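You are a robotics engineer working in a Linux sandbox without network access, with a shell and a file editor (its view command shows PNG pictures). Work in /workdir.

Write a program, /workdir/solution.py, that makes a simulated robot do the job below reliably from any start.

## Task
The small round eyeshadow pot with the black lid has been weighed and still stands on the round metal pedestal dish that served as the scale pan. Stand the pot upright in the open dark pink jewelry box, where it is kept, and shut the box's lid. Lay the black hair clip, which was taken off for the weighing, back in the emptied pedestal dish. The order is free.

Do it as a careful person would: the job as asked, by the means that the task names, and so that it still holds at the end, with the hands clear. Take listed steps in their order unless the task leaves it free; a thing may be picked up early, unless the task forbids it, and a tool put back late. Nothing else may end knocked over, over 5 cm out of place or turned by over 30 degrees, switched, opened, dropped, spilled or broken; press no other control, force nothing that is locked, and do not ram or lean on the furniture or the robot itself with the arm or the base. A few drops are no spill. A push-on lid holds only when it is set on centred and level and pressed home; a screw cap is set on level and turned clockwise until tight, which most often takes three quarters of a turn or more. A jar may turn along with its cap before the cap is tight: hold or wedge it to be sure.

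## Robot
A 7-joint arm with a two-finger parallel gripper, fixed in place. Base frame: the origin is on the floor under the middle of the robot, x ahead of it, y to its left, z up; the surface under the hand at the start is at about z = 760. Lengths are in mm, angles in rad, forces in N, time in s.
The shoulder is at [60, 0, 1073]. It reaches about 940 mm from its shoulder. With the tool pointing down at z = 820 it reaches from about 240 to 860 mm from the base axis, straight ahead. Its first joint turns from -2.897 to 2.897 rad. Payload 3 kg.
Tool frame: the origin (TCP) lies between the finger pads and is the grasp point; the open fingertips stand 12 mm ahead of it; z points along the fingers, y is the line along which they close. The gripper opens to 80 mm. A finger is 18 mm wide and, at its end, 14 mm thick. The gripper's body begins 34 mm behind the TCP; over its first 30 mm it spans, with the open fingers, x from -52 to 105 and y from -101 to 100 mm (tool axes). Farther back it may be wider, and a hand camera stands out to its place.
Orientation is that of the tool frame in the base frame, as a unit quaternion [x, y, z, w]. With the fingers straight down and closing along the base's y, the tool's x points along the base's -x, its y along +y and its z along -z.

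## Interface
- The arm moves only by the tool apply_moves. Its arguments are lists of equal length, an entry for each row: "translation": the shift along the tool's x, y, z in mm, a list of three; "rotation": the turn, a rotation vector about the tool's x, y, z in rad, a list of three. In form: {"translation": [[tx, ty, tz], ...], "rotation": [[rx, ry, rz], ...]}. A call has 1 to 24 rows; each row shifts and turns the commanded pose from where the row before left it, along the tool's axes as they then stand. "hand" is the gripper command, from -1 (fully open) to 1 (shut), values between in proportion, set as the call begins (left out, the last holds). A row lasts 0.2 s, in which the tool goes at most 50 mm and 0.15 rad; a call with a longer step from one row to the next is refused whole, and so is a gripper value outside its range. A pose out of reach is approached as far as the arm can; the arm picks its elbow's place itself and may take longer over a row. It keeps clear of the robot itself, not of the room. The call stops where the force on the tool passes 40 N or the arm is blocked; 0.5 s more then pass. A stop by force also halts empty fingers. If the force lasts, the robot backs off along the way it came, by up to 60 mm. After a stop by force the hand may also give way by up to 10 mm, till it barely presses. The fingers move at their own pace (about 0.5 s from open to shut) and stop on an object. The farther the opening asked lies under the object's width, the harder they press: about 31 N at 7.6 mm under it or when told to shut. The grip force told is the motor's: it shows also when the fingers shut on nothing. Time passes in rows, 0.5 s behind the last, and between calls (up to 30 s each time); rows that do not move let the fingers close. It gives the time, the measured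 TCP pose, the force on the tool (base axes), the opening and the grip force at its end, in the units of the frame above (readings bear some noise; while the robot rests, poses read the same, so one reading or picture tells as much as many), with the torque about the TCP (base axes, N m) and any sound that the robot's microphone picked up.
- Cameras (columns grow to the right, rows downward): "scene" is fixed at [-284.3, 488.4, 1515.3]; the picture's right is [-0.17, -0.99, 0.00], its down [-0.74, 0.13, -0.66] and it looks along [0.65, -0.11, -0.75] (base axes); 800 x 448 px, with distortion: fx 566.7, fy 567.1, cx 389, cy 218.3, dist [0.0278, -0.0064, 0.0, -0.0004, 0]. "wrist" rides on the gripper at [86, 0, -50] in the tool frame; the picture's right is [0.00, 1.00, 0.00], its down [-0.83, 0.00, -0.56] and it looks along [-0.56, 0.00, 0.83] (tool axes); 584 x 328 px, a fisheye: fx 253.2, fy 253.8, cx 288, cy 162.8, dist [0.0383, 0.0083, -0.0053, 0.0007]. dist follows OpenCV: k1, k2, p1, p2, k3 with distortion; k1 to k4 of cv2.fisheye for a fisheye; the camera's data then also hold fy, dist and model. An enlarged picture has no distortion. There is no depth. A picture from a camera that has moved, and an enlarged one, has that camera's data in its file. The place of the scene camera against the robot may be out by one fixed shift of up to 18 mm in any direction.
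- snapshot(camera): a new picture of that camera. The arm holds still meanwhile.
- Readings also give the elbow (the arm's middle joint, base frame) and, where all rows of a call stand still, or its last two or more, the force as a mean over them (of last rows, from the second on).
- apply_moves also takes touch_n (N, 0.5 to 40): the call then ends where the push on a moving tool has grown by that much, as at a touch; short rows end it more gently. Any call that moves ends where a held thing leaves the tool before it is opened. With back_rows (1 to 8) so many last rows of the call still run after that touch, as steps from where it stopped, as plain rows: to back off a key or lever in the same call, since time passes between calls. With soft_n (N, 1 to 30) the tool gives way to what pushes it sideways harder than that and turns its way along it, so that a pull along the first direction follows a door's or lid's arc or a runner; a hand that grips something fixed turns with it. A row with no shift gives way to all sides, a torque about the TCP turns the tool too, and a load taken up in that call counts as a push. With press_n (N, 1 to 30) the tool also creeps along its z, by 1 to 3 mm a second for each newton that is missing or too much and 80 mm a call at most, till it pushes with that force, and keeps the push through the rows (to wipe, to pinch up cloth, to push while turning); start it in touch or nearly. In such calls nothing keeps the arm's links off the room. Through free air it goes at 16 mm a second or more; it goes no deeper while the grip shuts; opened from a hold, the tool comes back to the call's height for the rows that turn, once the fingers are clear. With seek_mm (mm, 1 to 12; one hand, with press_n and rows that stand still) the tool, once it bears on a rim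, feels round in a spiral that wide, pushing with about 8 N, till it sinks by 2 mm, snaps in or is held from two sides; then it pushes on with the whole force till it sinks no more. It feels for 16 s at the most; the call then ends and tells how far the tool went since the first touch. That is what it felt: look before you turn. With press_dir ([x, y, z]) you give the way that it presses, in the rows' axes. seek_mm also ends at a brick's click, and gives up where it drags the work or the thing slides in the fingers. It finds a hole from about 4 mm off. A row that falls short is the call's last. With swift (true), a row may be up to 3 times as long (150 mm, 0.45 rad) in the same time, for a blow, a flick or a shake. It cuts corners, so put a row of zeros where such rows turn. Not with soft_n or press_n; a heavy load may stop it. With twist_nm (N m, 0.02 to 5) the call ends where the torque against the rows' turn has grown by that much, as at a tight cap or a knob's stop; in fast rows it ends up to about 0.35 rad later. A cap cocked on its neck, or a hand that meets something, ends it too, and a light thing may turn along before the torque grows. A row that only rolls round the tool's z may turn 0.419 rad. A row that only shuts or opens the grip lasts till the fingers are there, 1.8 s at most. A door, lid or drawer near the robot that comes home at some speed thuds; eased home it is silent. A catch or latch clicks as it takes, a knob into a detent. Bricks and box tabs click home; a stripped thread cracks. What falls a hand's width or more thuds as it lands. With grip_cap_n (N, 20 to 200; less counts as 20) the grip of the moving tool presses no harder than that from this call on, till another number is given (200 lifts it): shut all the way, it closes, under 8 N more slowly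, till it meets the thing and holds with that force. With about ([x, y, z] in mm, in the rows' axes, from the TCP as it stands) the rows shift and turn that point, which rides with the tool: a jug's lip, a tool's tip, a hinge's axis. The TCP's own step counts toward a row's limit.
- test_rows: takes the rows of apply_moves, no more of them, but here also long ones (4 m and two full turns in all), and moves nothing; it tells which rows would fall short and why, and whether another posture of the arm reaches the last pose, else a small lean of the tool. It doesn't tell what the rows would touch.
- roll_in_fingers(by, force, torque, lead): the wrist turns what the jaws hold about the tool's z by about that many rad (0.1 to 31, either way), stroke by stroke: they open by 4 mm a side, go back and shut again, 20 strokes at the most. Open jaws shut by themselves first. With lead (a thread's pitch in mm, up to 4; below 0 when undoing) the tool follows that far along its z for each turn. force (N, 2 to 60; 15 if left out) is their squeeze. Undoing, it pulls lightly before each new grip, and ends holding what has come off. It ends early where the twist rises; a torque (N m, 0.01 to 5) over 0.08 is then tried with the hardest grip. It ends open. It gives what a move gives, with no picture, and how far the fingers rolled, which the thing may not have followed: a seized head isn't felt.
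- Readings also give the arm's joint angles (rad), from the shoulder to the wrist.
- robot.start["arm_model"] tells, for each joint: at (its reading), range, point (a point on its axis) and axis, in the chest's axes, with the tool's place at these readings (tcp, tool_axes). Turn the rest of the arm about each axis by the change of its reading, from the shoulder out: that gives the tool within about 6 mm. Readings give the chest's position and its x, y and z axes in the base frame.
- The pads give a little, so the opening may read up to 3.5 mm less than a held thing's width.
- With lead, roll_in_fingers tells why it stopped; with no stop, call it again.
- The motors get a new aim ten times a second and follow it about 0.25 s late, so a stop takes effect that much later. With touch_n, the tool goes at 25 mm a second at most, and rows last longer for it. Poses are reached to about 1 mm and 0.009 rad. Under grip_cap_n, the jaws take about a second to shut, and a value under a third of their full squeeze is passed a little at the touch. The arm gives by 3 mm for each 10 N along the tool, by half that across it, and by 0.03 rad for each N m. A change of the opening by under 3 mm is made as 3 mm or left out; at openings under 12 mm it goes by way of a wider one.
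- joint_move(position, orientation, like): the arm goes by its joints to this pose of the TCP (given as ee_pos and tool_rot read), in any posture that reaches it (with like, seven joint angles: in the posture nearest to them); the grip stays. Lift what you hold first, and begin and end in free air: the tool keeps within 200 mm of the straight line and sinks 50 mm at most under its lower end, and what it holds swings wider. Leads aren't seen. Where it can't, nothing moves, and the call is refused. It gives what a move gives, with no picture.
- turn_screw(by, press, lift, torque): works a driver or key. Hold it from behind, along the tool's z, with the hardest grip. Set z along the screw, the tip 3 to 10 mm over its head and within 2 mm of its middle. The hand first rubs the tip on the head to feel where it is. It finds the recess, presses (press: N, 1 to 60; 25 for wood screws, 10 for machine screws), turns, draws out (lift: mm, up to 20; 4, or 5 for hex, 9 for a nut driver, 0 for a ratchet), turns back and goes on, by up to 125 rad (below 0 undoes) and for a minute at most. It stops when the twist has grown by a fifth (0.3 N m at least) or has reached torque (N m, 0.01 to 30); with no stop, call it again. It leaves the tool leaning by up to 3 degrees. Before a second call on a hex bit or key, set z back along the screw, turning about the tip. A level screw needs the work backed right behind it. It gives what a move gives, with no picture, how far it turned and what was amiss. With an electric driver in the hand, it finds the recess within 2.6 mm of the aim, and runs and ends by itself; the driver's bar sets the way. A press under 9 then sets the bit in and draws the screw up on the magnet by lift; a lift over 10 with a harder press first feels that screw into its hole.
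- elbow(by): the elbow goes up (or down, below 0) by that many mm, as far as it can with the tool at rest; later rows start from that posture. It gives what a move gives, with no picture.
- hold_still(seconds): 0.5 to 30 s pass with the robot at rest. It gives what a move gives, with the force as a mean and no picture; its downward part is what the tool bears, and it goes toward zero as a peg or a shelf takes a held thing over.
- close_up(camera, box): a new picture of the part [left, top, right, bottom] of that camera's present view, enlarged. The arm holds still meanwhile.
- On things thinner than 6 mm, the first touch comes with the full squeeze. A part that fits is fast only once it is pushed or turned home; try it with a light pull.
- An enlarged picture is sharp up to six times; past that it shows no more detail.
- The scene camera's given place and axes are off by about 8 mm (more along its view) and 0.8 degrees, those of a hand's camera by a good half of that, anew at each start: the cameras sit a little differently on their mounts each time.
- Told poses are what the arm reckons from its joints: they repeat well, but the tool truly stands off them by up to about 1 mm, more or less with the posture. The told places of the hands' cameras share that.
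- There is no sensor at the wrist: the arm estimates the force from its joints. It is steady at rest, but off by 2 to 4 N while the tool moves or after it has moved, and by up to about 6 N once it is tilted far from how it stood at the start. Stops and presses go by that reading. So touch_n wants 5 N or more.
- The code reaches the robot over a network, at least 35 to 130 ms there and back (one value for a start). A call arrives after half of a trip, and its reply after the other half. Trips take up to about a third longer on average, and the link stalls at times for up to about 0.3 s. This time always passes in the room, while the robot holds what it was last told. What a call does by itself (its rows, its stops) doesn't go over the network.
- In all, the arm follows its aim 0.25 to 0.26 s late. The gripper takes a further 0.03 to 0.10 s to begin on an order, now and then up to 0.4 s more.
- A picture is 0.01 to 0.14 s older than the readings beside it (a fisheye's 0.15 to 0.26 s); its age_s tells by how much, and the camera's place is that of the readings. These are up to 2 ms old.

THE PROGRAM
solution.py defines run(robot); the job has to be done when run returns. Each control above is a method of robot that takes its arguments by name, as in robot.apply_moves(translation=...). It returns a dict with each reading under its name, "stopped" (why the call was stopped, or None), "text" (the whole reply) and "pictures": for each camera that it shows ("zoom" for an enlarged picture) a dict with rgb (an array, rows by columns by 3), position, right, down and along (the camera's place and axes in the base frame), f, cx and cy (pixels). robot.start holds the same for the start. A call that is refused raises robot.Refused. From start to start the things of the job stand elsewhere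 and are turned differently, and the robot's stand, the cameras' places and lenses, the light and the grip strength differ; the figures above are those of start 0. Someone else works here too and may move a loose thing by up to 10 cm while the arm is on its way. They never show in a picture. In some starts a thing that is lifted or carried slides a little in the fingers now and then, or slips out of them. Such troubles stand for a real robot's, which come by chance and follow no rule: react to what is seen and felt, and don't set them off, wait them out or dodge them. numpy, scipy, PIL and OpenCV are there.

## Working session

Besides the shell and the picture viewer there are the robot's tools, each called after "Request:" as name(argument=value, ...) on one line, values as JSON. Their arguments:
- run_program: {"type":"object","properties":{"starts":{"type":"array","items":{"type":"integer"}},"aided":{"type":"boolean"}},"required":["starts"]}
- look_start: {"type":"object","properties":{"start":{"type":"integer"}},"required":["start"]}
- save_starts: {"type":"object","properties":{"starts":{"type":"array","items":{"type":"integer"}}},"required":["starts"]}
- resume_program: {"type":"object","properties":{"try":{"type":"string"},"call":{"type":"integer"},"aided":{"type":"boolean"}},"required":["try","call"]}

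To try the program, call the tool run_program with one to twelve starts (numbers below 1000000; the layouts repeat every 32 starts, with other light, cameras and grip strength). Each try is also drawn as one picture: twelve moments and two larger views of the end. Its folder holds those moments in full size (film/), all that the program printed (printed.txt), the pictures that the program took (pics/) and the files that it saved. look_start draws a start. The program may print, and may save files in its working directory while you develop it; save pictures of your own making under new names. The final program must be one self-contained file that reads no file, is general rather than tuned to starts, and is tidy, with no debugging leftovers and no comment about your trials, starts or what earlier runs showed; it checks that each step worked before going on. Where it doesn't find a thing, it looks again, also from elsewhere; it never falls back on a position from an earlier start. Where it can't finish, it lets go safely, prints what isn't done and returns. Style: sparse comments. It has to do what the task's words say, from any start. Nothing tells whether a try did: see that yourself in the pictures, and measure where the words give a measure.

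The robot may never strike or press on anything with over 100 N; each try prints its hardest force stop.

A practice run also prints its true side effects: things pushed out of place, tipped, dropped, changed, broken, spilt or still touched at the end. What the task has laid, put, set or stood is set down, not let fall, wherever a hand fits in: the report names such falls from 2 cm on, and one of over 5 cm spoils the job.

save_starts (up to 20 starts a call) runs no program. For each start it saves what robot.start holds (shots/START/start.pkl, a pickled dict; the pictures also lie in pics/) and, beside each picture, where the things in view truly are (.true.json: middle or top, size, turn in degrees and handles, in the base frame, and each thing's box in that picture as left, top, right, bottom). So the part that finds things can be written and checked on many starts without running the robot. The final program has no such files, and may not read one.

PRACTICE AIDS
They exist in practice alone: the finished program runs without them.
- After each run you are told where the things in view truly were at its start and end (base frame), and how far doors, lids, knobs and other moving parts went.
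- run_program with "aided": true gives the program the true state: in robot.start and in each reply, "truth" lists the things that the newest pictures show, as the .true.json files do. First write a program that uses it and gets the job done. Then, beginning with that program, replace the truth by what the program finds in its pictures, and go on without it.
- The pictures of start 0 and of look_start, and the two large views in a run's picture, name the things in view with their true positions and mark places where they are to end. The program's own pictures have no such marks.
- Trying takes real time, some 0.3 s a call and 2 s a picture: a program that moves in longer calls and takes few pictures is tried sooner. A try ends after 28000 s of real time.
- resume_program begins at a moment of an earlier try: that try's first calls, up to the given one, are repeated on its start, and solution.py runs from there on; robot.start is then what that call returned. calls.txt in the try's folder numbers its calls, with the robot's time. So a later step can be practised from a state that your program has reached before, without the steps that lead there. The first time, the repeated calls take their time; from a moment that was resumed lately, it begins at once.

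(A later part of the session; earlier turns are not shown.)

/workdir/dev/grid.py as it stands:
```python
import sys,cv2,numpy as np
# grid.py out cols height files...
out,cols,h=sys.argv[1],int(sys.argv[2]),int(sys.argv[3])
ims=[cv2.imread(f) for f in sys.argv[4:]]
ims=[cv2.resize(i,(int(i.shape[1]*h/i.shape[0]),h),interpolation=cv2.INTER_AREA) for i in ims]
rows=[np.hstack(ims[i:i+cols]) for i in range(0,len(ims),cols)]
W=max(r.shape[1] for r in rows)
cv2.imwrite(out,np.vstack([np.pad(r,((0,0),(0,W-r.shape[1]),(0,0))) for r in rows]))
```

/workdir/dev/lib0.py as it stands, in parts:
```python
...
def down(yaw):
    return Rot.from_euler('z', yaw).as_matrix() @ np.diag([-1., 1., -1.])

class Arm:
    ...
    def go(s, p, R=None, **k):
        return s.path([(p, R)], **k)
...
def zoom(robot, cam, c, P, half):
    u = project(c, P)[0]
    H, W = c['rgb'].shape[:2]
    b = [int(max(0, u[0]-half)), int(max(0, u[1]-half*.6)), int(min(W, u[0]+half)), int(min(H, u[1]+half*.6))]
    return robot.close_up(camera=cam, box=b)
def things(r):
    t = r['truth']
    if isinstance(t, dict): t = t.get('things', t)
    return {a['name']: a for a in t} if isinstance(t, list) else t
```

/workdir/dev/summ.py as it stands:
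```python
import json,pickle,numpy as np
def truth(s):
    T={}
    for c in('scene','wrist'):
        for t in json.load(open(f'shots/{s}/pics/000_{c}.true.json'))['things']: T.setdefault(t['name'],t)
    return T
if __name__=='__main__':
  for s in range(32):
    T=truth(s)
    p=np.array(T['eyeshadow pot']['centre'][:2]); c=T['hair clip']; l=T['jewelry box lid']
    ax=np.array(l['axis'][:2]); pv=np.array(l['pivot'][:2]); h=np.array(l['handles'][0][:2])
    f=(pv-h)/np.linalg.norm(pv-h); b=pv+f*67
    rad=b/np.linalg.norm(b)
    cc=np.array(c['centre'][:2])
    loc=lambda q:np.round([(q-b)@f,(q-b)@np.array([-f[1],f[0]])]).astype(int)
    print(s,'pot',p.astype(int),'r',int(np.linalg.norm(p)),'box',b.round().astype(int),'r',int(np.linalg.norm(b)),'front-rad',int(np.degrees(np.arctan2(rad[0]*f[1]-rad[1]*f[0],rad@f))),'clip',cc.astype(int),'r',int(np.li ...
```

View /workdir/dev/g.png

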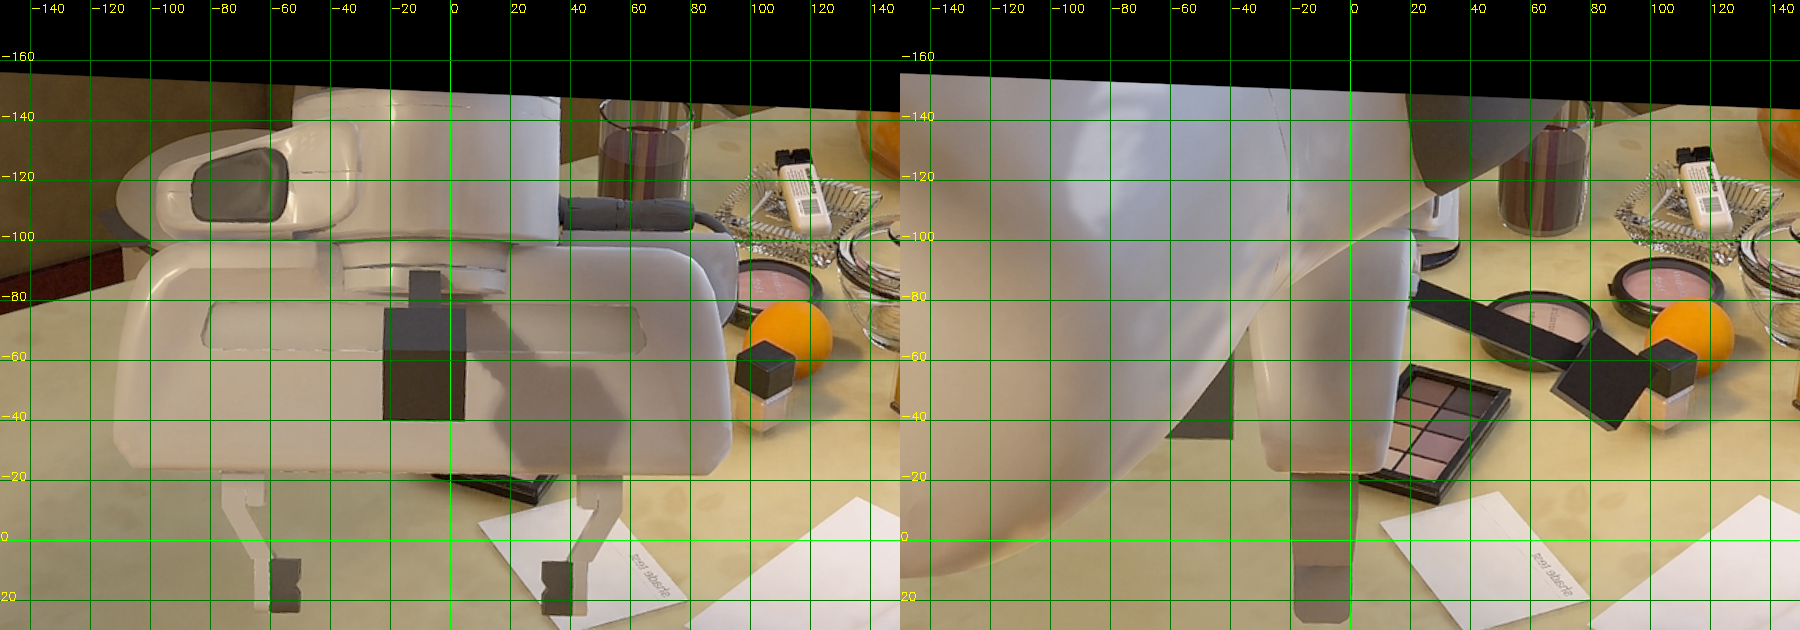

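```bash
cd /workdir; cat dev/lib0.py - > solution.py <<'E'
def run(robot):
    a = Arm(robot)
    sc = robot.start['pictures']['scene']
    T = things(robot.start)
    L = T['jewelry box lid']; pv = np.array(L['pivot']); c = np.array(T['case']['top'])
    f = c - pv; f[2] = 0; f /= np.linalg.norm(f); up = np.array([0,0,1.])
    zoom(robot, 'scene', sc, pv + f*20 + up*30, 130)
    zoom(robot, 'scene', sc, L['handles'][0], 50)
    yaw = np.arctan2(f[1], f[0]) + np.pi
    R = down(yaw)
    a.go(pv + f*80 + up*220, R, hand=1)
    w = robot.snapshot(camera='wrist')['pictures']['wrist']
    zoom(robot, 'wrist', w, L['handles'][0], 100)
    a.go(pv - f*70 + up*220, R)
    a.go(pv - f*70 + up*125, R)
    for x in (-45, -35, -25, -15, -5, 5, 15, 25, 35, 45):
        r = a.go(pv + f*x + up*125, R, step=5)
        r2 = zoom(robot, 'scene', sc, pv + f*20 + up*30, 130)
        print(x, r['ft_force'], r['stopped'], things(r2).get('jewelry box lid', {}).get('now'), [l for l in r['text'].split('\n') if 'sound' in l or 'heard' in l])
    a.go(pv + f*x + up*220, R)
E
```

```text
(no output)
```

Request:
run_program(starts=[7], aided=true)

```text
start 7: the program ran to its end; ended at 20 s after 28 calls; force stops 0; side effects: none; picture: runs/005_start7/film.png
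truly, at the start (base frame, mm): eyeshadow pot middle [413.0, 421.0, 844.0], turned -45.0 degrees; case top [181.0, 723.0, 765.0], turned 7.0 degrees; jewelry box lid middle [170.0, 809.0, 910.0], turned to 100.0 degrees (shut 0.0, open 100.0); hair clip middle [385.0, 547.0, 764.0], turned -78.0 degrees; clip stand top [413.0, 421.0, 834.0], turned -45.0 degrees; eyeshadow pot lid middle [413.0, 421.0, 854.0], turned -45.0 degrees; pedestal dish middle [413.0, 421.0, 807.0], turned -45.0 degrees; black hair clip arm middle [385.0, 547.0, 766.0], turned to -0.0 degrees (shut 0.0, open 24.0); jewelry box middle [181.0, 720.0, 802.0], turned 7.0 degrees
truly, at the end (base frame, mm): eyeshadow pot middle [413.0, 421.0, 844.0], turned -45.0 degrees; case top [181.0, 723.0, 765.0], turned 7.0 degrees; jewelry box lid middle [170.0, 809.0, 910.0], turned to 100.0 degrees (shut 0.0, open 100.0); hair clip middle [385.0, 547.0, 764.0], turned -78.0 degrees; clip stand top [413.0, 421.0, 834.0], turned -45.0 degrees; jewelry box middle [181.0, 720.0, 802.0], turned 7.0 degrees; black hair clip arm middle [385.0, 547.0, 766.0], turned to -0.0 degrees (shut 0.0, open 24.0); brush washing bowl middle [336.0, 866.0, 786.0], turned -45.0 degrees; eyeshadow pot lid middle [413.0, 421.0, 854.0], turned -45.0 degrees; bangle middle [477.0, 668.0, 765.0], turned -45.0 degrees; pedestal dish middle [413.0, 421.0, 807.0], turned -45.0 degrees
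truly, parts that move: jewelry box lid turns from 0 (shut) to 100 (open) degrees: 100 at the start, 100 to 100 on the way, 100 at the end; black hair clip arm turns from 0 (shut) to 24 (open) degrees: -0 at the start, -0 to -0 on the way, -0 at the end
-45 [-1.3, 0.6, 0.6] None 100.0 []
-35 [-1.2, 3.1, 1.1] None 100.0 []
-25 [-0.4, 0.9, 1.8] None 100.0 []
-15 [-0.4, -0.2, -0.2] None 100.0 []
-5 [-1.3, 1.6, 1.2] None 100.0 []
5 [-1.6, 0.8, 0.5] None 100.0 []
15 [-2.3, 0.1, 2.2] None 100.0 []
25 [-1.8, 0.8, 0.6] None 100.0 []
35 [-0.7, 0.8, 0.4] None 100.0 []
45 [1.2, 2.0, -0.6] None 100.0 []
```

```bash
cd /workdir; ls runs/005_start7/pics | grep png | tr '\n' ' '; P=runs/005_start7/pics; python3 dev/grid.py dev/g.png 2 400 $(ls $P/*zoom.png | sed -n '1p;2p;3p;5p')
```

```text
000_scene.png 000_wrist.png 001_zoom.png 002_zoom.png 004_wrist.png 005_zoom.png 010_zoom.png 012_zoom.png 014_zoom.png 017_zoom.png 019_zoom.png 021_zoom.png 023_zoom.png 026_zoom.png 028_zoom.png 030_zoom.png 
```

View /workdir/dev/g.png

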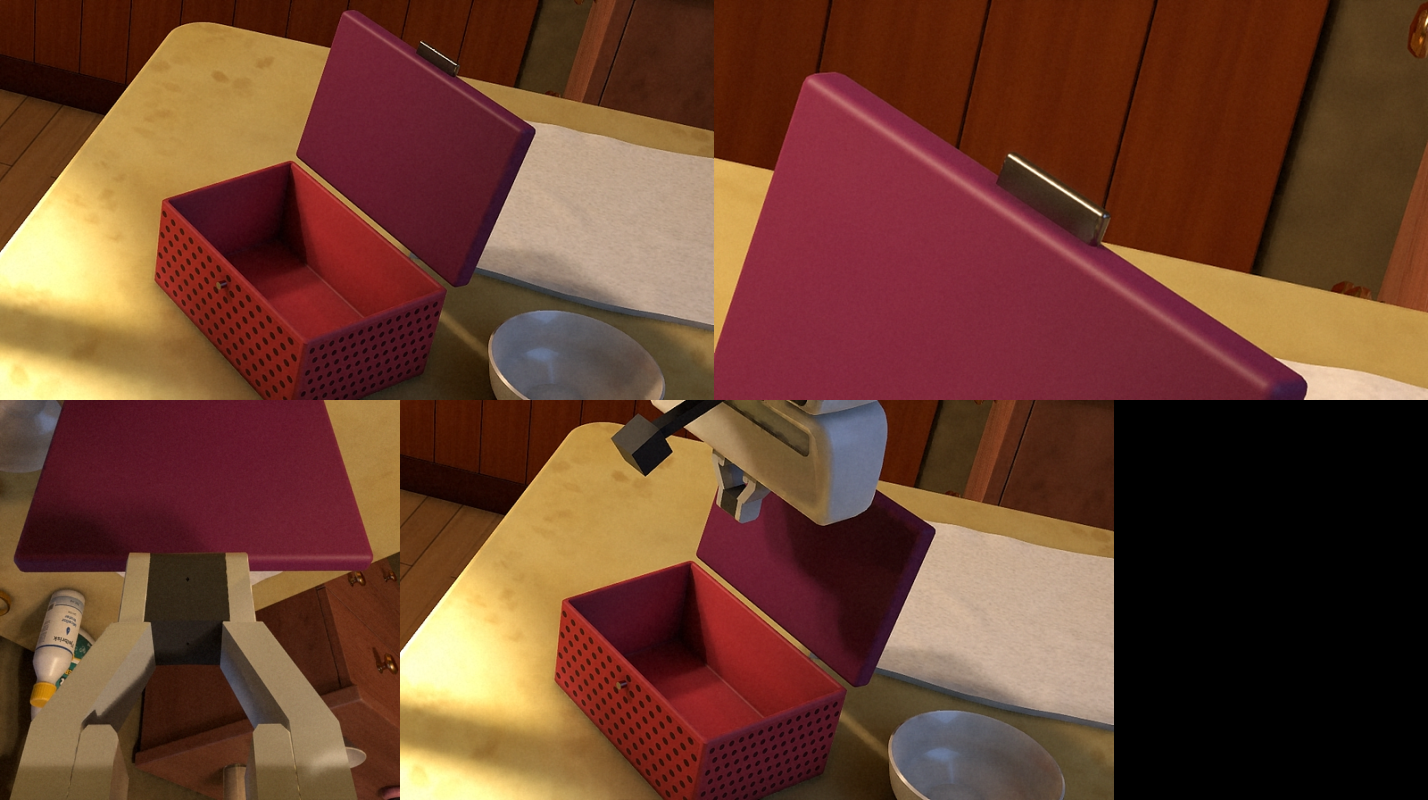

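```bash
cd /workdir; cat dev/lib0.py - > solution.py <<'E'
def extra(r):
    return [l for l in r['text'].split('\n') if not l.startswith(('t:','ee_pos','tool_rot','ft_','finger_','joint angles','elbow','chest','joints allow'))]
def run(robot):
    a = Arm(robot)
    sc = robot.start['pictures']['scene']
    T = things(robot.start)
    L = T['jewelry box lid']; pv = np.array(L['pivot']); c = np.array(T['case']['top'])
    f = c - pv; f[2] = 0; f /= np.linalg.norm(f); up = np.array([0,0,1.])
    yaw = np.arctan2(f[1], f[0])
    R = down(yaw)
    r = a.go(pv - f*70 + up*220, R, hand=1)
    print(a.p, r['ee_pos'], extra(r), list(r))
    r = a.go(pv - f*70 + up*125, R)
    print(a.p, r['ee_pos'], extra(r))
    for x in (-45, -35, -25, -15, -5, 5, 15, 25, 35, 45):
        r = a.go(pv + f*x + up*125, R, step=5)
        r2 = zoom(robot, 'scene', sc, pv + f*20 + up*30, 130)
        print(x, r['ft_force'], r['stopped'], things(r2).get('jewelry box lid', {}).get('now'), extra(r))
    a.go(pv + f*x + up*220, R)
    r = robot.test_rows(translation=[[-600,0,0]], rotation=[[0,0,0]]); print(r)
    r = a.go(a.p + [500,500,0], R); print(r['stopped'], r['text'])
    r = a.go(a.p + [0,0,20], R); print(r['stopped'], r['text'])
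E
```

```text
(no output)
```

Request:
run_program(starts=[25], aided=true)

```text
start 25: the program ran to its end; ended at 20 s after 26 calls; force stops 0; side effects: none; picture: runs/006_start25/film.png
truly, at the start (base frame, mm): eyeshadow pot middle [420.0, 414.0, 844.0], turned -45.0 degrees; case top [72.0, 593.0, 765.0], turned 168.0 degrees; jewelry box lid middle [54.0, 508.0, 910.0], turned to 100.0 degrees (shut 0.0, open 100.0); hair clip middle [259.0, 414.0, 764.0], turned -135.0 degrees; clip stand top [420.0, 414.0, 834.0], turned -45.0 degrees; jewelry box middle [73.0, 595.0, 802.0], turned 168.0 degrees
truly, at the end (base frame, mm): eyeshadow pot middle [420.0, 414.0, 844.0], turned -45.0 degrees; jewelry box lid middle [72.0, 593.0, 856.0], turned to 2.3 degrees (shut 0.0, open 100.0); hair clip middle [259.0, 414.0, 764.0], turned -135.0 degrees; clip stand top [420.0, 414.0, 834.0], turned -45.0 degrees; brush washing bowl middle [342.0, 860.0, 786.0], turned -45.0 degrees; jewelry box middle [73.0, 595.0, 802.0], turned 168.0 degrees; bangle middle [484.0, 662.0, 765.0], turned -45.0 degrees; bangle middle [420.0, 994.0, 765.0], turned -45.0 degrees; eyeshadow pot lid middle [420.0, 414.0, 854.0], turned -45.0 degrees; face cloth middle [136.0, 1054.0, 763.0], its own corners [[-54.0, 1042.0, 764.0], [140.0, 869.0, 763.0], [317.0, 1063.0, 763.0], [124.0, 1236.0, 765.0]], 100% lying open
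truly, parts that move: jewelry box lid turns from 0 (shut) to 100 (open) degrees: 100 at the start, 2.3 to 100 on the way, 2.3 at the end; black hair clip arm turns from 0 (shut) to 24 (open) degrees: -0 at the start, -0 to -0 on the way, -0 at the end
1: the arm is stretched; short by 389.0 mm and 0.0 rad; no clear posture reaches the last pose from here)', 'would fall short': 'row 1 (row 1: the arm is stretched; short by 389.0 mm and 0.0 rad; no clear posture reaches the last pose from here)', 'truth': [{'name': 'eyeshadow pot', 'centre': [420.0, 414.0, 844.0], 'size': [44.0, 43.0, 21.0], 'yaw': -45.0, 'tilt': 0, 'foot_top_z': [834.0, 855.0]}, {'name': 'case', 'top': [72.0, 593.0, 765.0], 'size': [180.0, 120.0], 'yaw': 168.0}, {'name': 'jewelry box lid', 'centre': [72.0, 593.0, 856.0], 'handles': [[88.0, 665.0, 861.0]], 'moves': 'turns', 'axis': [0.98, -0.21, 0.0], 'pivot': [58.0, 527.0, 845.0], 'now': 2.3, 'shut_open': [0.0, 100.0]}, {'name': 'hair clip', 'centre': [259.0, 414.0, 764.0], 'size': [52.0, 11.0, 7.0], 'yaw': -135.0, 'tilt': 0, 'foot_top_z': [760.0, 767.0]}, {'name': 'clip stand', 'top': [420.0, 414.0, 834.0], 'size': [80.0, 80.0], 'yaw': -45.0}, {'name': 'jewelry box', 'centre': [73.0, 595.0, 802.0], 'size': [190.0, 136.0, 85.0], 'yaw': 168.0, 'tilt': 0, 'foot_top_z': [760.0, 845.0]}, {'name': 'black hair clip arm', 'centre': [259.0, 414.0, 766.0], 'moves': 'turns', 'axis': [-0.71, 0.7, 0.0], 'pivot': [266.0, 421.0, 765.0], 'now': -0.0, 'shut_open': [0.0, 24.0]}, {'name': 'eyeshadow pot lid', 'centre': [420.0, 414.0, 854.0], 'size': [45.0, 45.0, 11.0], 'yaw': -45.0, 'tilt': 0, 'foot_top_z': [848.0, 859.0]}], 'pictures': {}}
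None t: 19.2
ee_pos: [252.8, 755.1, 1064.5]
tool_rot: [-0.63, 0.777, -0.001, 0.001]
ft_force: [-0.5, -1.1, 0.1]
ft_torque: [0.26, -0.1, 0.08]
finger_gap: 0.0
finger_force: 19.5
joint angles: [1.33, 1.04, -0.03, 0.459, 0.024, 1.642, -0.047]
elbow: [137.0, 305.1, 1162.0]
out of reach, approached as far as the arm can: row 6 (row 6: the arm is stretched; short by 4.0 mm and 0.0 rad)
joints allow a turn about the tool's z of: [2.094, -3.665]
chest position: [0.1, 0.1, 1073.2]
chest axes: [[1.0, 0.0, 0.0], [0.0, 1.0, 0.0], [0.0, 0.0, 1.0]]
None t: 19.9
ee_pos: [252.5, 753.8, 1069.6]
tool_rot: [-0.629, 0.777, -0.001, 0.001]
ft_force: [0.2, -0.3, -0.3]
ft_torque: [0.22, -0.11, 0.13]
finger_gap: 0.0
finger_force: 19.7
joint angles: [1.33, 1.03, -0.03, 0.466, 0.023, 1.646, -0.045]
elbow: [136.9, 303.8, 1165.0]
out of reach, approached as far as the arm can: row 1 (row 1: the arm is stretched; short by 15.0 mm and 0.0 rad)
joints allow a turn about the tool's z of: [2.094, -3.665]
chest position: [0.1, 0.1, 1073.2]
chest axes: [[1.0, 0.0, 0.0], [0.0, 1.0, 0.0], [0.0, 0.0, 1.0]]
```

```bash
cd /workdir; head -12 runs/006_start25/printed.txt | cut -c1-420
```

```text
[  43.47470542  458.52361124 1065.        ] [43.1, 458.5, 1064.4] [] ['stopped', 'text', 't', 'ee_pos', 'tool_rot', 'ft_force', 'ft_torque', 'finger_gap', 'finger_force', 'joint angles', 'elbow', "joints allow a turn about the tool's z of", 'chest position', 'chest axes', 'truth', 'pictures']
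[ 43.47470542 458.52361124 970.        ] [43.9, 458.5, 970.0] []
-45 [0.5, -1.1, 1.7] None 98.6 []
-35 [-0.1, -2.0, 4.7] None 94.3 []
-25 [1.1, -0.6, 0.1] None 89.8 []
-15 [-0.9, -0.6, 0.3] None 84.9 []
-5 [-0.5, -1.3, 0.4] None 79.9 []
5 [0.3, -1.1, -0.6] None 75.2 []
15 [-0.7, -2.4, -1.0] None 70.1 []
25 [0.0, -0.9, 0.1] None 65.3 []
35 [0.5, -2.1, -1.0] None 14.2 []
45 [0.5, -1.3, 0.1] None 2.3 []
```

```bash
cd /workdir; cat >> dev/lib0.py <<'E'
def extra(r):
    return [l for l in r['text'].split('\n') if not l.startswith(('t:','ee_pos','tool_rot','ft_','finger_','joint angles','elbow','chest','joints allow'))]
E
cat dev/lib0.py - > solution.py <<'E'
def run(robot):
    a = Arm(robot)
    T = things(robot.start)
    L = T['jewelry box lid']; pv = np.array(L['pivot']); c = np.array(T['case']['top'])
    f = c - pv; f[2] = 0; f /= np.linalg.norm(f); up = np.array([0,0,1.])
    yaw = np.arctan2(f[1], f[0])
    R = down(yaw)
    lid = lambda r: things(r).get('jewelry box lid', {}).get('now')
    r = a.go(pv - f*70 + up*220, R, hand=1)
    r = a.go(pv - f*70 + up*125, R)
    r = a.go(pv + f*15 + up*125, R, step=8)
    for x in range(17, 45, 2):
        r = a.go(pv + f*x + up*125, R, step=5)
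        print(x, r['t'], r['ft_force'], r['stopped'], lid(r), extra(r))
        if lid(r) < 50: break
    for i in range(4):
        r = robot.hold_still(seconds=.5); print(r['t'], lid(r), extra(r))
    r = a.go(pv + f*110 + up*45, R)
    for z in range(36, 14, -2):
        r = a.go(pv + f*110 + up*z, R, step=5)
        print(z, np.round(r['ee_pos'][2]-845,1), r['ft_force'], r['stopped'], lid(r), extra(r))
        if r['stopped'] or r['ft_force'][2] > 28: break
    r = a.go(pv + f*110 + up*100, R); print(lid(r), extra(r))
E
```

```text
(no output)
```

Request:
run_program(starts=[25,8], aided=true)

```text
start 25: the program ran to its end; ended at 28 s after 28 calls; force stops 0; side effects: none; picture: runs/007_start25/film.png
truly, at the start (base frame, mm): eyeshadow pot middle [420.0, 414.0, 844.0], turned -45.0 degrees; case top [72.0, 593.0, 765.0], turned 168.0 degrees; jewelry box lid middle [54.0, 508.0, 910.0], turned to 100.0 degrees (shut 0.0, open 100.0); hair clip middle [259.0, 414.0, 764.0], turned -135.0 degrees; clip stand top [420.0, 414.0, 834.0], turned -45.0 degrees; jewelry box middle [73.0, 595.0, 802.0], turned 168.0 degrees
truly, at the end (base frame, mm): eyeshadow pot middle [420.0, 414.0, 844.0], turned -45.0 degrees; jewelry box lid middle [72.0, 593.0, 854.0], turned to -0.0 degrees (shut 0.0, open 100.0); hair clip middle [259.0, 414.0, 764.0], turned -135.0 degrees; clip stand top [420.0, 414.0, 834.0], turned -45.0 degrees; jewelry box middle [73.0, 595.0, 802.0], turned 168.0 degrees; black hair clip arm middle [259.0, 414.0, 766.0], turned to -0.0 degrees (shut 0.0, open 24.0); brush washing bowl middle [342.0, 860.0, 786.0], turned -45.0 degrees; eyeshadow pot lid middle [420.0, 414.0, 854.0], turned -45.0 degrees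; pedestal dish middle [420.0, 414.0, 807.0], turned -45.0 degrees; bangle middle [484.0, 662.0, 765.0], turned -45.0 degrees
truly, parts that move: jewelry box lid turns from 0 (shut) to 100 (open) degrees: 100 at the start, -0 to 100 on the way, -0 at the end; black hair clip arm turns from 0 (shut) to 24 (open) degrees: -0 at the start, -0 to -0 on the way, -0 at the end
17 7.5 [-0.1, -1.8, -1.1] None 69.0 []
19 8.2 [0.4, -1.2, -1.3] None 67.9 []
21 9.0 [0.1, -0.8, -0.8] None 67.3 []
23 9.8 [-0.2, -0.7, -0.7] None 66.2 []
25 10.6 [0.2, -1.9, -1.4] None 65.2 []
27 11.5 [0.2, -2.2, -0.8] None 64.5 []
29 12.2 [-0.3, -2.8, -1.0] None 62.1 []
31 13.0 [-0.4, -1.7, -0.8] None 2.3 []
14.1 2.3 ['mean force: [-0.35, -1.73, -0.79]']
15.2 2.3 ['mean force: [-0.31, -1.71, -0.81]']
16.2 2.3 ['mean force: [-0.34, -1.72, -0.82]']
17.3 2.3 ['mean force: [-0.34, -1.73, -0.85]']
36 35.8 [1.2, 0.1, -0.3] None 2.3 []
34 34.0 [1.0, -1.8, -0.7] None 2.3 []
32 33.1 [0.7, -1.7, 1.6] None 2.0 []
30 32.5 [2.0, -2.0, 4.0] None 1.7 []
28 29.9 [2.6, 0.2, 2.0] None 0.5 ['heard: click']
26 29.1 [2.1, -1.4, 4.8] None 0.1 []
24 28.8 [2.0, -2.9, 8.3] None -0.0 []
22 28.8 [2.0, -4.7, 12.2] None -0.0 []
20 28.8 [2.0, -6.5, 16.3] None -0.0 []
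18 28.8 [2.0, -8.1, 20.1] None -0.0 []
16 28.8 [1.4, -6.8, 23.1] None -0.0 []
-0.0 []

start 8: the program ran to its end; ended at 29 s after 28 calls; force stops 0; side effects: none; picture: runs/007_start8/film.png
truly, at the start (base frame, mm): eyeshadow pot middle [494.0, 341.0, 844.0], turned -45.0 degrees; case top [147.0, 585.0, 765.0], turned 169.0 degrees; jewelry box lid middle [131.0, 500.0, 910.0], turned to 100.0 degrees (shut 0.0, open 100.0); hair clip middle [298.0, 387.0, 764.0], turned -39.0 degrees; clip stand top [494.0, 341.0, 834.0], turned -45.0 degrees; eyeshadow pot lid middle [494.0, 341.0, 854.0], turned -45.0 degrees; black hair clip arm middle [298.0, 387.0, 766.0], turned to -0.0 degrees (shut 0.0, open 24.0)
truly, at the end (base frame, mm): eyeshadow pot middle [494.0, 341.0, 844.0], turned -45.0 degrees; jewelry box lid middle [147.0, 586.0, 854.0], turned to -0.0 degrees (shut 0.0, open 100.0); hair clip middle [298.0, 387.0, 764.0], turned -39.0 degrees; clip stand top [494.0, 341.0, 834.0], turned -45.0 degrees; jewelry box middle [148.0, 589.0, 802.0], turned 169.0 degrees; black hair clip arm middle [298.0, 387.0, 766.0], turned to -0.0 degrees (shut 0.0, open 24.0); brush washing bowl middle [416.0, 786.0, 786.0], turned -45.0 degrees; face cloth middle [172.0, 1018.0, 763.0], its own corners [[-19.0, 1007.0, 764.0], [175.0, 833.0, 763.0], [353.0, 1027.0, 763.0], [159.0, 1200.0, 765.0]], 100% lying open; bangle middle [557.0, 588.0, 765.0], turned -45.0 degrees
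truly, parts that move: jewelry box lid turns from 0 (shut) to 100 (open) degrees: 100 at the start, -0 to 100 on the way, -0 at the end; black hair clip arm turns from 0 (shut) to 24 (open) degrees: -0 at the start, -0 to -0 on the way, -0 at the end
17 7.5 [-1.3, -0.3, -1.5] None 69.0 []
19 8.3 [-0.9, -0.5, -1.8] None 68.3 []
21 9.1 [-0.9, -1.0, -1.3] None 67.4 []
23 9.9 [-1.7, -1.3, -1.2] None 66.4 []
25 10.7 [-1.4, -1.4, -0.6] None 65.5 []
27 11.4 [-1.4, -0.9, -0.9] None 64.6 []
29 12.2 [-1.7, -1.2, -1.2] None 62.9 []
31 13.1 [-1.3, -1.0, -0.5] None 2.5 []
14.1 2.5 ['mean force: [-1.28, -1.17, -0.48]']
15.2 2.5 ['mean force: [-1.3, -1.17, -0.49]']
16.3 2.5 ['mean force: [-1.3, -1.18, -0.48]']
17.4 2.5 ['mean force: [-1.29, -1.18, -0.47]']
36 36.1 [-1.0, 0.6, -2.3] None 2.5 []
34 34.1 [-1.5, 0.5, -2.2] None 2.5 []
32 33.7 [-1.6, -0.9, 0.7] None 2.3 []
30 33.2 [-2.0, -2.4, 3.4] None 2.1 []
28 32.7 [-2.1, -4.0, 6.8] None 1.8 []
26 32.3 [-1.9, -4.1, 10.3] None 1.6 []
24 29.4 [-1.9, -2.1, 8.0] None 0.3 ['heard: click']
22 29.1 [-2.6, -2.8, 11.3] None 0.1 []
20 29.0 [-3.1, -3.9, 14.8] None -0.0 []
18 29.0 [-3.1, -5.8, 19.2] None -0.0 []
16 29.0 [-3.6, -7.5, 23.2] None -0.0 []
-0.0 []
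```

```bash
cd /workdir; cat > dev/p0_head.py <<'E'
"""Put the eyeshadow pot in the jewelry box, shut the lid, lay the hair clip in the dish."""
from dataclasses import dataclass, replace
from itertools import product

import cv2
import numpy as np
from scipy import ndimage, optimize
from scipy.spatial.transform import Rotation

# Sizes in mm; heights are above the table.
TABLE = 760.0
BOX_HALF = np.array([65.0, 95.0])
BOX_WALL, BOX_RIM = 5.0, 85.0
HINGE = np.array([-67.0, 0.0, BOX_RIM])
LID_LENGTH, LID_THICK, LID_OPEN = 132.0, 17.0, np.radians(100)
DISH_RADIUS, DISH_RIM, DISH_FLOOR = 65.0, 93.0, 74.0
POT_RADIUS, POT_HEIGHT = 22.5, 25.0
CLIP_LENGTH, CLIP_WIDTH, CLIP_HEIGHT = 52.0, 11.0, 7.0
TIP = 12.0

X, Y, Z = np.eye(3)
DOWN = np.diag([-1.0, 1.0, -1.0])


class Trouble(Exception):
    """A step did not work out."""


# ---------------------------------------------------------------- geometry

def rotation(vector):
    vector = np.asarray(vector, float)
    return Rotation.from_rotvec(vector.reshape(-1, 3)).as_matrix().reshape(vector.shape + (3,))


def turned(axis, angle):
    return rotation(np.multiply.outer(angle, axis))


def wrap(angle):
    return (angle + np.pi) % (2 * np.pi) - np.pi


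def length(vector):
    return np.sqrt(np.einsum('...i,...i', vector, vector))


def heading(angle):
    return np.stack([np.cos(angle), np.sin(angle), np.zeros_like(angle)], -1)


def circle(radius, count):
    return radius * heading(np.arange(count) * 2 * np.pi / count)


def grid(*values):
    return np.array(list(product(*values)), float).T


def hand_axes(yaw, pitch=0.0, roll=0.0):
    """Fingers down at this yaw, then rolled about the hand's x and pitched about its y."""
    return turned(Z, yaw) @ DOWN @ turned(X, roll) @ turned(Y, pitch)


def make_pose(position, axes):
    """A pose is (x, y, z, yaw, lean about x, lean about y), which interpolates well."""
    lean = np.cross(-Z, axes[..., 2])
    size = length(lean)[..., None]
    lean = lean * np.arctan2(size, -axes[..., 2, 2, None]) / np.maximum(size, 1e-9)
    level = rotation(-lean) @ axes @ DOWN
    yaw = np.arctan2(level[..., 1, 0], level[..., 0, 0])[..., None]
    shape = np.broadcast_shapes(np.shape(position)[:-1], yaw.shape[:-1])
    return np.concatenate([np.broadcast_to(part, shape + part.shape[-1:])
                           for part in (np.asarray(position, float), yaw, lean[..., :2])], -1)


def pose_axes(pose):
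    lean = np.concatenate([pose[..., 4:], np.zeros_like(pose[..., :1])], -1)
    return rotation(lean) @ turned(Z, pose[..., 3]) @ DOWN


def shifted(pose, shift):
    pose = np.array(pose)
    pose[..., :3] += shift
    return pose


def between(start, end, steps):
    """Poses from just after start up to end, along the last axis but one."""
    part = np.arange(1, steps + 1)[:, None] / steps
    return start[..., None, :] + part * (end - start)[..., None, :]


def block_distance(points, low, high):
    low, high = np.asarray(low, float), np.asarray(high, float)
    over = np.abs(points - (low + high) / 2) - (high - low) / 2
    return length(np.maximum(over, 0)) + np.minimum(over.max(-1), 0)


@dataclass
class Box:
    """The box's own x points out of its front, its y along the hinge."""
    foot: np.ndarray
    yaw: float
    lid: float = LID_OPEN

    def local(self, points):
        return (points - self.foot) @ turned(Z, self.yaw)

    def world(self, points):
        return np.asarray(points, float) @ turned(Z, self.yaw).T + self.foot

    def on_lid(self, points):
        """From the lid's axes (out from the hinge, along it, through the lid) to the base frame."""
        return self.world(np.asarray(points, float) @ turned(Y, -self.lid).T + HINGE)

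    def body_distance(self, points):
        p, inner = self.local(points), BOX_HALF - BOX_WALL
        solid = block_distance(p, [*-BOX_HALF, 0], [*BOX_HALF, BOX_RIM])
        return np.maximum(solid, -block_distance(p, [*-inner, BOX_WALL], [*inner, 1000]))

    def lid_distance(self, points):
        p = (self.local(points) - HINGE) @ turned(Y, -self.lid)
        slab = block_distance(p, [0, -BOX_HALF[1], 0], [LID_LENGTH, BOX_HALF[1], LID_THICK])
        return np.minimum(slab, block_distance(p, [LID_LENGTH, -21, 6], [LID_LENGTH + 19, 21, 13]))


def dish_distance(foot, points):
    p = points - foot
    p = np.stack([length(p[..., :2]), p[..., 2]], -1)
    bowl = block_distance(p, [-DISH_RADIUS - 1, 55], [DISH_RADIUS + 1, DISH_RIM])
    hollow = np.minimum(p[..., 1] - DISH_FLOOR, (p[..., 1] - DISH_FLOOR + 44 - p[..., 0]) / 1.42)
    return np.minimum(np.maximum(bowl, hollow), block_distance(p, [-42, 0], [42, 55]))


E
cat > dev/p1_motion.py <<'E'
# ---------------------------------------------------------------- the arm's shape and motion

def outline(x, y, z, radius=3.0, spacing=8.0):
    """Small balls just inside a rectangle that spans these x and y ranges."""
    xs, ys = (np.linspace(a + radius, b - radius, 2 + int((b - a - 2 * radius) / spacing))
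              for a, b in (x, y))
    return [(u, v, z, radius) for u, v in product(xs, ys)
            if u in (xs[0], xs[-1]) or v in (ys[0], ys[-1])]


def finger_balls(gap):
    balls = []
    for z, inner, outer in ((9, 0, 14), (3, 0, 14), (-3, 0, 15), (-12, 8, 20), (-21, 12, 26), (-30, 12, 26)):
        balls += outline((-10, 10), (gap / 2 + inner, gap / 2 + outer), z)
    return np.vstack([balls, np.multiply(balls, [1, -1, 1, 1])])


def palm_balls():
    balls = []
    for z, x, y in ((-37, 20, 99), (-45, 23, 102), (-55, 25, 102), (-67, 27, 102),
                    (-80, 30, 104), (-94, 32, 106), (-108, 32, 106)):
        balls += outline((-x, x), (-y, y), z, spacing=8 if z > -60 else 14)
    for z in (-48, -62, -78, -96):
        balls += outline((-53, -28), (-15, 15), z)
    balls += [(x, 0, -93 + (x - 30) * 0.42, 8) for x in range(30, 80, 8)]
    balls += [(92, y, -65, 19) for y in (-5, 5)]
    balls += [(0, 0, z, 47) for z in (-125, -150, -175, -205, -245)]
    balls += [(0, -50, -132, 32), (0, -78, -128, 26), (0, 60, -122, 12), (0, 85, -120, 14)]
    return np.array(balls, float)


PALM = palm_balls()
# Along the forearm, along the wrist's axis, radius.
FOREARM = np.array([(0, 0, 52), (0, 40, 54), (0, 80, 53), (-45, 88, 44), (-90, 85, 42), (-135, 70, 44),
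                    (-175, 40, 56), (-215, 0, 60), (-270, 0, 60), (-330, 0, 65)], float)
NO_LOAD = np.zeros((0, 4))


def hand_clearance(distance, poses, balls):
    points = poses[..., None, :3] + balls[:, :3] @ np.swapaxes(pose_axes(poses), -1, -2)
    return (distance(points) - balls[:, 3]).min(-1)


class Kinematics:
    def __init__(self, start):
        model, chest = start['arm_model'], np.array(start['chest position'])
        self.home, self.range = np.array(model['at']), np.array(model['range'])
        self.points = np.array(model['point']) + chest
        self.axes = np.array(model['axis']) / length(np.array(model['axis']))[:, None]
        self.tcp = np.array(start['ee_pos'], float)
        self.tool = Rotation.from_quat(start['tool_rot']).as_matrix()

    def forward(self, joints):
        turns = rotation((joints - self.home)[..., None] * self.axes)
        frame, place, points, axes = np.eye(3), self.points[0], [], []
        for i, link in enumerate(np.diff([*self.points, self.tcp], axis=0)):
            frame = frame @ turns[..., i, :, :]
            points.append(np.broadcast_to(place, joints.shape[:-1] + (3,)))
            axes.append(frame @ self.axes[i])
            place = place + frame @ link
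        return np.stack(points, -2), np.stack(axes, -2), place, frame @ self.tool

    def follow(self, joints, paths):
        """Joint angles along each path (paths by steps by pose) and whether the arm can follow it."""
        joints, goals = np.tile(joints, (len(paths), 1)), pose_axes(paths)
        able, track = np.ones(len(paths), bool), []
        for step in range(paths.shape[1]):
            for _ in range(4):
                points, axes, tcp, tool = self.forward(joints)
                turn = Rotation.from_matrix(goals[:, step] @ tool.transpose(0, 2, 1)).as_rotvec()
                miss = np.hstack([(paths[:, step, :3] - tcp) / 1000, turn])
                jac = np.concatenate([np.cross(axes, tcp[:, None] - points) / 1000, axes], -1)
                normal = jac.transpose(0, 2, 1) @ jac + 2e-5 * np.eye(6)
                joints = joints + np.clip((jac @ np.linalg.solve(normal, miss[..., None]))[..., 0], -0.6, 0.6)
            able &= length(miss) < 0.003
            track.append(joints)
        track = np.stack(track, 1)
        low, high = self.range[:, 0] + 0.06, self.range[:, 1] - 0.06
        low[3] = 0.62
        low, high = np.minimum(low, track[:, :1]), np.maximum(high, track[:, :1])
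        return track, able & ((track >= low) & (track <= high)).all((1, 2))

    def clearance(self, distance, joints):
        points, axes, _, _ = self.forward(joints)
        centres = points[..., 4:5, :] + FOREARM[:, :2] @ axes[..., 4:6, :]
        return (distance(centres) - FOREARM[:, 2]).min(-1)

    def bearing(self, pose):
        return np.arctan2(pose[..., 1] - self.points[0, 1], pose[..., 0] - self.points[0, 0])


class Arm:
    def __init__(self, robot):
        self.robot, self.model = robot, Kinematics(robot.start)
        self.pose, self.load = None, NO_LOAD
        self.note(robot.start)

    def note(self, reply, aim=None):
        self.joints, self.gap = np.array(reply['joint angles']), reply['finger_gap']
        self.position = np.array(reply['ee_pos'], float)
        self.axes = Rotation.from_quat(reply['tool_rot']).as_matrix()
        self.pose = make_pose(self.position, self.axes)
        if aim is not None:
            off = Rotation.from_matrix(self.axes.T @ pose_axes(aim)).magnitude()
            if length(aim[:3] - self.position) < 1.2 and off < 0.01:
                self.pose = aim
        return reply

    def move(self, poses, step=40.0, **options):
        """Goes through the poses; returns the last reply, whose 'arrived' tells if it got there."""
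        poses = np.array(poses, float).reshape(-1, 6)
        poses[:, 3] -= 2 * np.pi * np.round((poses[0, 3] - self.pose[3]) / (2 * np.pi))
        path = [self.pose]
        for pose in poses:
            change = pose - path[-1]
            steps = max(length(change[:3]) / step, length(change[3:]) / 0.13, 1)
            path.extend(between(path[-1], pose, int(np.ceil(steps))))
        path = np.array(path)
        axes = pose_axes(path)
        shifts = np.einsum('nij,ni->nj', axes[:-1], np.diff(path[:, :3], axis=0))
        turns = Rotation.from_matrix(axes[:-1].transpose(0, 2, 1) @ axes[1:]).as_rotvec()
        for first in range(0, len(shifts), 24):
            rows = slice(first, first + 24)
            reply = self.robot.apply_moves(translation=shifts[rows].tolist(),
                                           rotation=turns[rows].tolist(), **options)
            arrived = not reply['stopped'] and 'out of reach' not in reply['text']
            self.note(reply, path[1:][rows][-1] if arrived else None)
            if not arrived:
                break
        return {**reply, 'arrived': arrived}

    def set_gap(self, gap):
        still = [[0.0, 0.0, 0.0]] * 3
        self.note(self.robot.apply_moves(translation=still, rotation=still, hand=1 - gap / 40), self.pose)
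        return self.gap

    def unwound(self, strokes):
        """Gives each stroke the whole turns that keep the last joint inside its range."""
        first = strokes[:, 0]
        swing = wrap(self.model.bearing(first) - self.model.bearing(self.pose))
        last = self.joints[6] + swing - (first[:, 3] - self.pose[3])
        strokes = strokes.copy()
        turns = np.round((last - self.model.range[6].mean()) / (2 * np.pi))
        strokes[..., 3] += 2 * np.pi * turns[:, None]
        return strokes

    def route(self, room, stroke, margin=18.0):
        """The lowest short way to the stroke's first pose that the arm can go, or None."""
        goal, balls = stroke[0], np.vstack([PALM, finger_balls(self.gap), self.load])
        middle = (self.pose + goal) / 2
        ways = [np.vstack([self.pose, between(self.pose, goal, 4)])]
        costs = [0.0]
        for height, side in product((120, 160, 210, 270, 320), [0 * X, *circle(130, 8), *circle(260, 8)]):
            way = np.array([self.pose, self.pose, shifted(middle, side), goal, goal])
            way[1:4, 2] = np.maximum(way[1:4, 2], TABLE + height)
            ways.append(way)
            costs.append(length(np.diff(way[:, :3], axis=0)).sum() + 3 * height * (len(self.load) > 0))
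        ways = np.array(ways)[np.argsort(costs)]
        ends = hand_clearance(room, np.array([self.pose, goal]), balls)
        for some in np.array_split(ways, [1, 8, 24, 48]):
            paths = np.concatenate([between(some[:, i], some[:, i + 1], steps)
                                    for i, steps in enumerate((6, 14, 14, 6))], 1)
            away = length(paths[:, :, None, :3] - [self.pose[:3], goal[:3]])
            need = np.minimum(margin, (ends - 1.5 + 0.04 * away).min(-1))
            whole = np.concatenate([paths, np.broadcast_to(stroke, (len(some),) + stroke.shape)], 1)
            track, able = self.model.follow(self.joints, whole)
            forearm = self.model.clearance(room, track[:, :paths.shape[1]])
            able &= forearm.min(1) > min(4.0, self.model.clearance(room, self.joints) - 1)
            for i in np.flatnonzero(able):
                if (hand_clearance(room, paths[i], balls) > need[i]).all():
                    return some[i]
        return None

    def rank(self, room, strokes, costs, balls, least, want, count=12):
        """The best of these strokes (strokes by poses), by cost and clearance: (cost, index) pairs."""
        best, order = [], np.argsort(costs, kind='stable')
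        strokes = self.unwound(strokes)
        for first in range(0, len(order), 200):
            some = order[first:first + 200]
            if len(best) >= count and costs[some[0]] > best[count - 1][0]:
                break
            clear = np.full(len(some), np.inf)
            for step in reversed(range(strokes.shape[1])):
                clear = np.minimum(clear, hand_clearance(room, strokes[some, step], balls))
                some, clear = some[clear > least], clear[clear > least]
                if not len(some):
                    break
            else:
                paths = np.concatenate([between(self.pose, strokes[some, 0], 6), strokes[some, 1:]], 1)
                track, able = self.model.follow(self.joints, paths)
                forearm = self.model.clearance(room, track[:, 5:]).min(1)
                stretch = np.maximum(0.95 - track[:, 5:, 3].min(1), 0)
                total = (costs[some] + 10 * np.maximum(1 - clear / want, 0) + 10 * stretch
                         + 12 * np.maximum(1 - forearm / 25, 0))
                able &= forearm > 6
                best = sorted(best + list(zip(total[able], some[able])))
        return best[:count]

    def approach(self, room, strokes, costs, balls, least=4.0, want=20.0):
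        """Travels to the start of the best stroke; returns that stroke and its index."""
        for _, index in self.rank(room, strokes, costs, balls, least, want):
            stroke = self.unwound(strokes[index][None])[0]
            way = self.route(room, stroke)
            if way is not None:
                way = way[np.r_[True, length(np.diff(way, axis=0)) > 1e-6]]
                reply = self.move(way, step=28.0 if len(self.load) else 45.0)
                if not reply['arrived']:
                    raise Trouble(f'the arm stopped on its way ({reply["stopped"] or "out of reach"})')
                return stroke, index
        raise Trouble('there is no clear way for the hand')


@dataclass
class Room:
    """Distance from points to what the hand must not hit."""
    box: Box = None
    dish: np.ndarray = None
    floor: float = TABLE - 50
    with_lid: bool = True

    def __call__(self, points):
        distance = points[..., 2] - self.floor
        if self.box is not None:
            distance = np.minimum(distance, self.box.body_distance(points))
            if self.with_lid:
                distance = np.minimum(distance, self.box.lid_distance(points))
        if self.dish is not None:
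            distance = np.minimum(distance, dish_distance(self.dish, points))
        return distance


E
cat > dev/t_place.py <<'E'
import sys,time,pickle; sys.path.insert(0,'dev')
exec(open('dev/p0_head.py').read()+open('dev/p1_motion.py').read())
from summ import truth
class Fake:
    def __init__(s,n): s.start=pickle.load(open(f'shots/{n}/start.pkl','rb'))
def true_box(T):
    l=T['jewelry box lid']; ax=np.array(l['axis']); ax/=np.linalg.norm(ax); f=np.cross(Z,ax)
    pv=np.array(l['pivot']); c=pv+f*67; c[2]=760
    return Box(c,np.arctan2(f[1],f[0]),np.radians(l['now']))
def options(box,pg,depth):
    flip,roll,pitch,v,u,drop=grid((0,np.pi),np.radians([0,-10,10,-14,14,-18,18]),[pg],(-15,0,10,20,30),(0,30,36,42,48,54),(0,4,8,12,20,30))
    axes=hand_axes(box.yaw+flip,pitch,roll)
    g=hand_axes(0.,pg); up=g.T@Z
    low=max((g@np.array([x,0,TIP]))[2]*-1 for x in(-0,0))
    centre=g.T@np.array([0,0,-(TIP+ POT_HEIGHT/2-depth)])
    c=axes@up; tilt=np.arccos(np.clip(c[:,2],-1,1))
    h=POT_RADIUS*np.sin(tilt)+POT_HEIGHT/2*np.cos(tilt)+drop
    side=np.sign(box.local(box.foot+axes[:,:,2])[:,1]+1e-9)
    P=box.world(np.stack([v,u*side,BOX_WALL+h],-1))-axes@centre
    pose=make_pose(P,axes)
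    fall=h-POT_HEIGHT/2
    return np.stack([shifted(pose,Z*(115-drop)[:,None]),shifted(pose,Z*30),pose],1),0.5*fall+.5*drop+np.maximum(fall-15,0)*2,(flip,np.degrees(roll),v,u,drop,fall)
if __name__=='__main__':
  print(len(PALM))
  for s in range(32):
    T=truth(s); a=Arm(Fake(s)); box=true_box(T); dish=np.array([*T['eyeshadow pot']['centre'][:2],760.])
    room=Room(box,dish); t=time.time(); out=[]
    for pg in (0,-12,12,-24,24):
        st,c,info=options(box,np.radians(pg),11)
        b=a.rank(room,st,c,np.vstack([PALM,finger_balls(54)]),2.5,6,count=1)
        if b: out.append((round(b[0][0],1),pg,[round(float(x[b[0][1]]),1) for x in info]))
        if pg==0 and b and b[0][0]<9: break
    print(s,[(float(a),b,c) for a,b,c in sorted(out)[:2]],round(time.time()-t,1),flush=True)
E
python3 dev/t_place.py
```

```text
414
0 [(12.9, -12, [3.1, -18.0, 10.0, 42.0, 4.0, 10.3]), (12.9, 12, [3.1, 18.0, 10.0, 42.0, 4.0, 10.3])] 2.2
1 [(6.4, 0, [3.1, -18.0, 0.0, 42.0, 0.0, 6.3])] 0.2
2 [(12.9, -12, [3.1, 18.0, 10.0, 42.0, 4.0, 10.3]), (25.5, -24, [3.1, 18.0, -15.0, 42.0, 12.0, 18.3])] 2.7
3 [(20.8, 12, [3.1, 18.0, 30.0, 42.0, 4.0, 10.3])] 3.3
4 [(60.6, 12, [0.0, 0.0, 30.0, 0.0, 30.0, 30.0])] 3.5
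5 [(6.4, 0, [3.1, -18.0, 0.0, 42.0, 0.0, 6.3])] 0.2
6 [(18.4, -12, [3.1, 18.0, 10.0, 42.0, 4.0, 10.3]), (25.5, -24, [3.1, 18.0, -15.0, 42.0, 12.0, 18.3])] 2.9
7 [(6.4, 0, [3.1, -18.0, 0.0, 42.0, 0.0, 6.3])] 0.2
8 [(12.9, -12, [3.1, 18.0, 10.0, 42.0, 4.0, 10.3]), (25.5, -24, [3.1, 18.0, -15.0, 42.0, 12.0, 18.3])] 2.7
9 [(6.4, 0, [3.1, -18.0, 0.0, 42.0, 0.0, 6.3])] 0.2
10 [(20.3, -12, [3.1, -18.0, 10.0, 42.0, 4.0, 10.3]), (49.6, 0, [3.1, 10.0, 30.0, 36.0, 20.0, 23.7])] 3.2
11 [(21.2, -12, [3.1, -18.0, 10.0, 42.0, 4.0, 10.3]), (25.5, -24, [3.1, -18.0, -15.0, 42.0, 12.0, 18.3])] 2.9
12 [(6.4, 0, [3.1, -18.0, 0.0, 42.0, 0.0, 6.3])] 0.2
13 [(14.8, -12, [3.1, -18.0, 10.0, 42.0, 4.0, 10.3]), (24.2, 0, [3.1, -14.0, 30.0, 36.0, 8.0, 13.1])] 2.6
14 [(6.4, 0, [3.1, -18.0, 0.0, 42.0, 0.0, 6.3])] 0.2
15 [(17.7, -12, [3.1, 18.0, 10.0, 42.0, 4.0, 10.3])] 3.3
16 [(6.4, 0, [3.1, -18.0, 0.0, 42.0, 0.0, 6.3])] 0.2
17 [(6.4, 0, [3.1, -18.0, 0.0, 42.0, 0.0, 6.3])] 0.2
18 [(60.6, 12, [0.0, 0.0, 30.0, 0.0, 30.0, 30.0])] 3.3
19 [(18.5, -12, [3.1, 14.0, 10.0, 36.0, 8.0, 13.1]), (59.7, 0, [3.1, 18.0, 30.0, 36.0, 20.0, 26.3])] 2.8
20 [(26.6, -24, [3.1, 18.0, -15.0, 42.0, 12.0, 18.3]), (30.8, -12, [3.1, -14.0, 0.0, 42.0, 12.0, 17.1])] 2.8
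21 [(6.4, 0, [3.1, -18.0, 0.0, 42.0, 0.0, 6.3])] 0.2
22 [(6.4, 0, [3.1, -18.0, 0.0, 42.0, 0.0, 6.3])] 0.2
23 [(6.4, 0, [3.1, -18.0, 0.0, 42.0, 0.0, 6.3])] 0.2
24 [(6.4, 0, [3.1, -18.0, 0.0, 42.0, 0.0, 6.3])] 0.1
25 [(16.5, -12, [3.1, 18.0, 10.0, 42.0, 4.0, 10.3]), (25.5, -24, [3.1, 18.0, -15.0, 42.0, 12.0, 18.3])] 2.8
26 [(18.9, -12, [3.1, 18.0, 10.0, 42.0, 4.0, 10.3]), (25.5, -24, [3.1, 18.0, -15.0, 42.0, 12.0, 18.3])] 2.9
27 [(6.4, 0, [3.1, -18.0, 0.0, 42.0, 0.0, 6.3])] 0.2
28 [(6.4, 0, [3.1, -18.0, 0.0, 42.0, 0.0, 6.3])] 0.1
29 [(58.7, -12, [3.1, 14.0, 10.0, 30.0, 20.0, 25.1]), (78.0, 0, [3.1, -10.0, 0.0, 42.0, 30.0, 33.7])] 3.4
30 [(6.4, 0, [3.1, -18.0, 10.0, 42.0, 0.0, 6.3])] 0.2
31 [(6.4, 0, [3.1, -18.0, 10.0, 42.0, 0.0, 6.3])] 0.2
```

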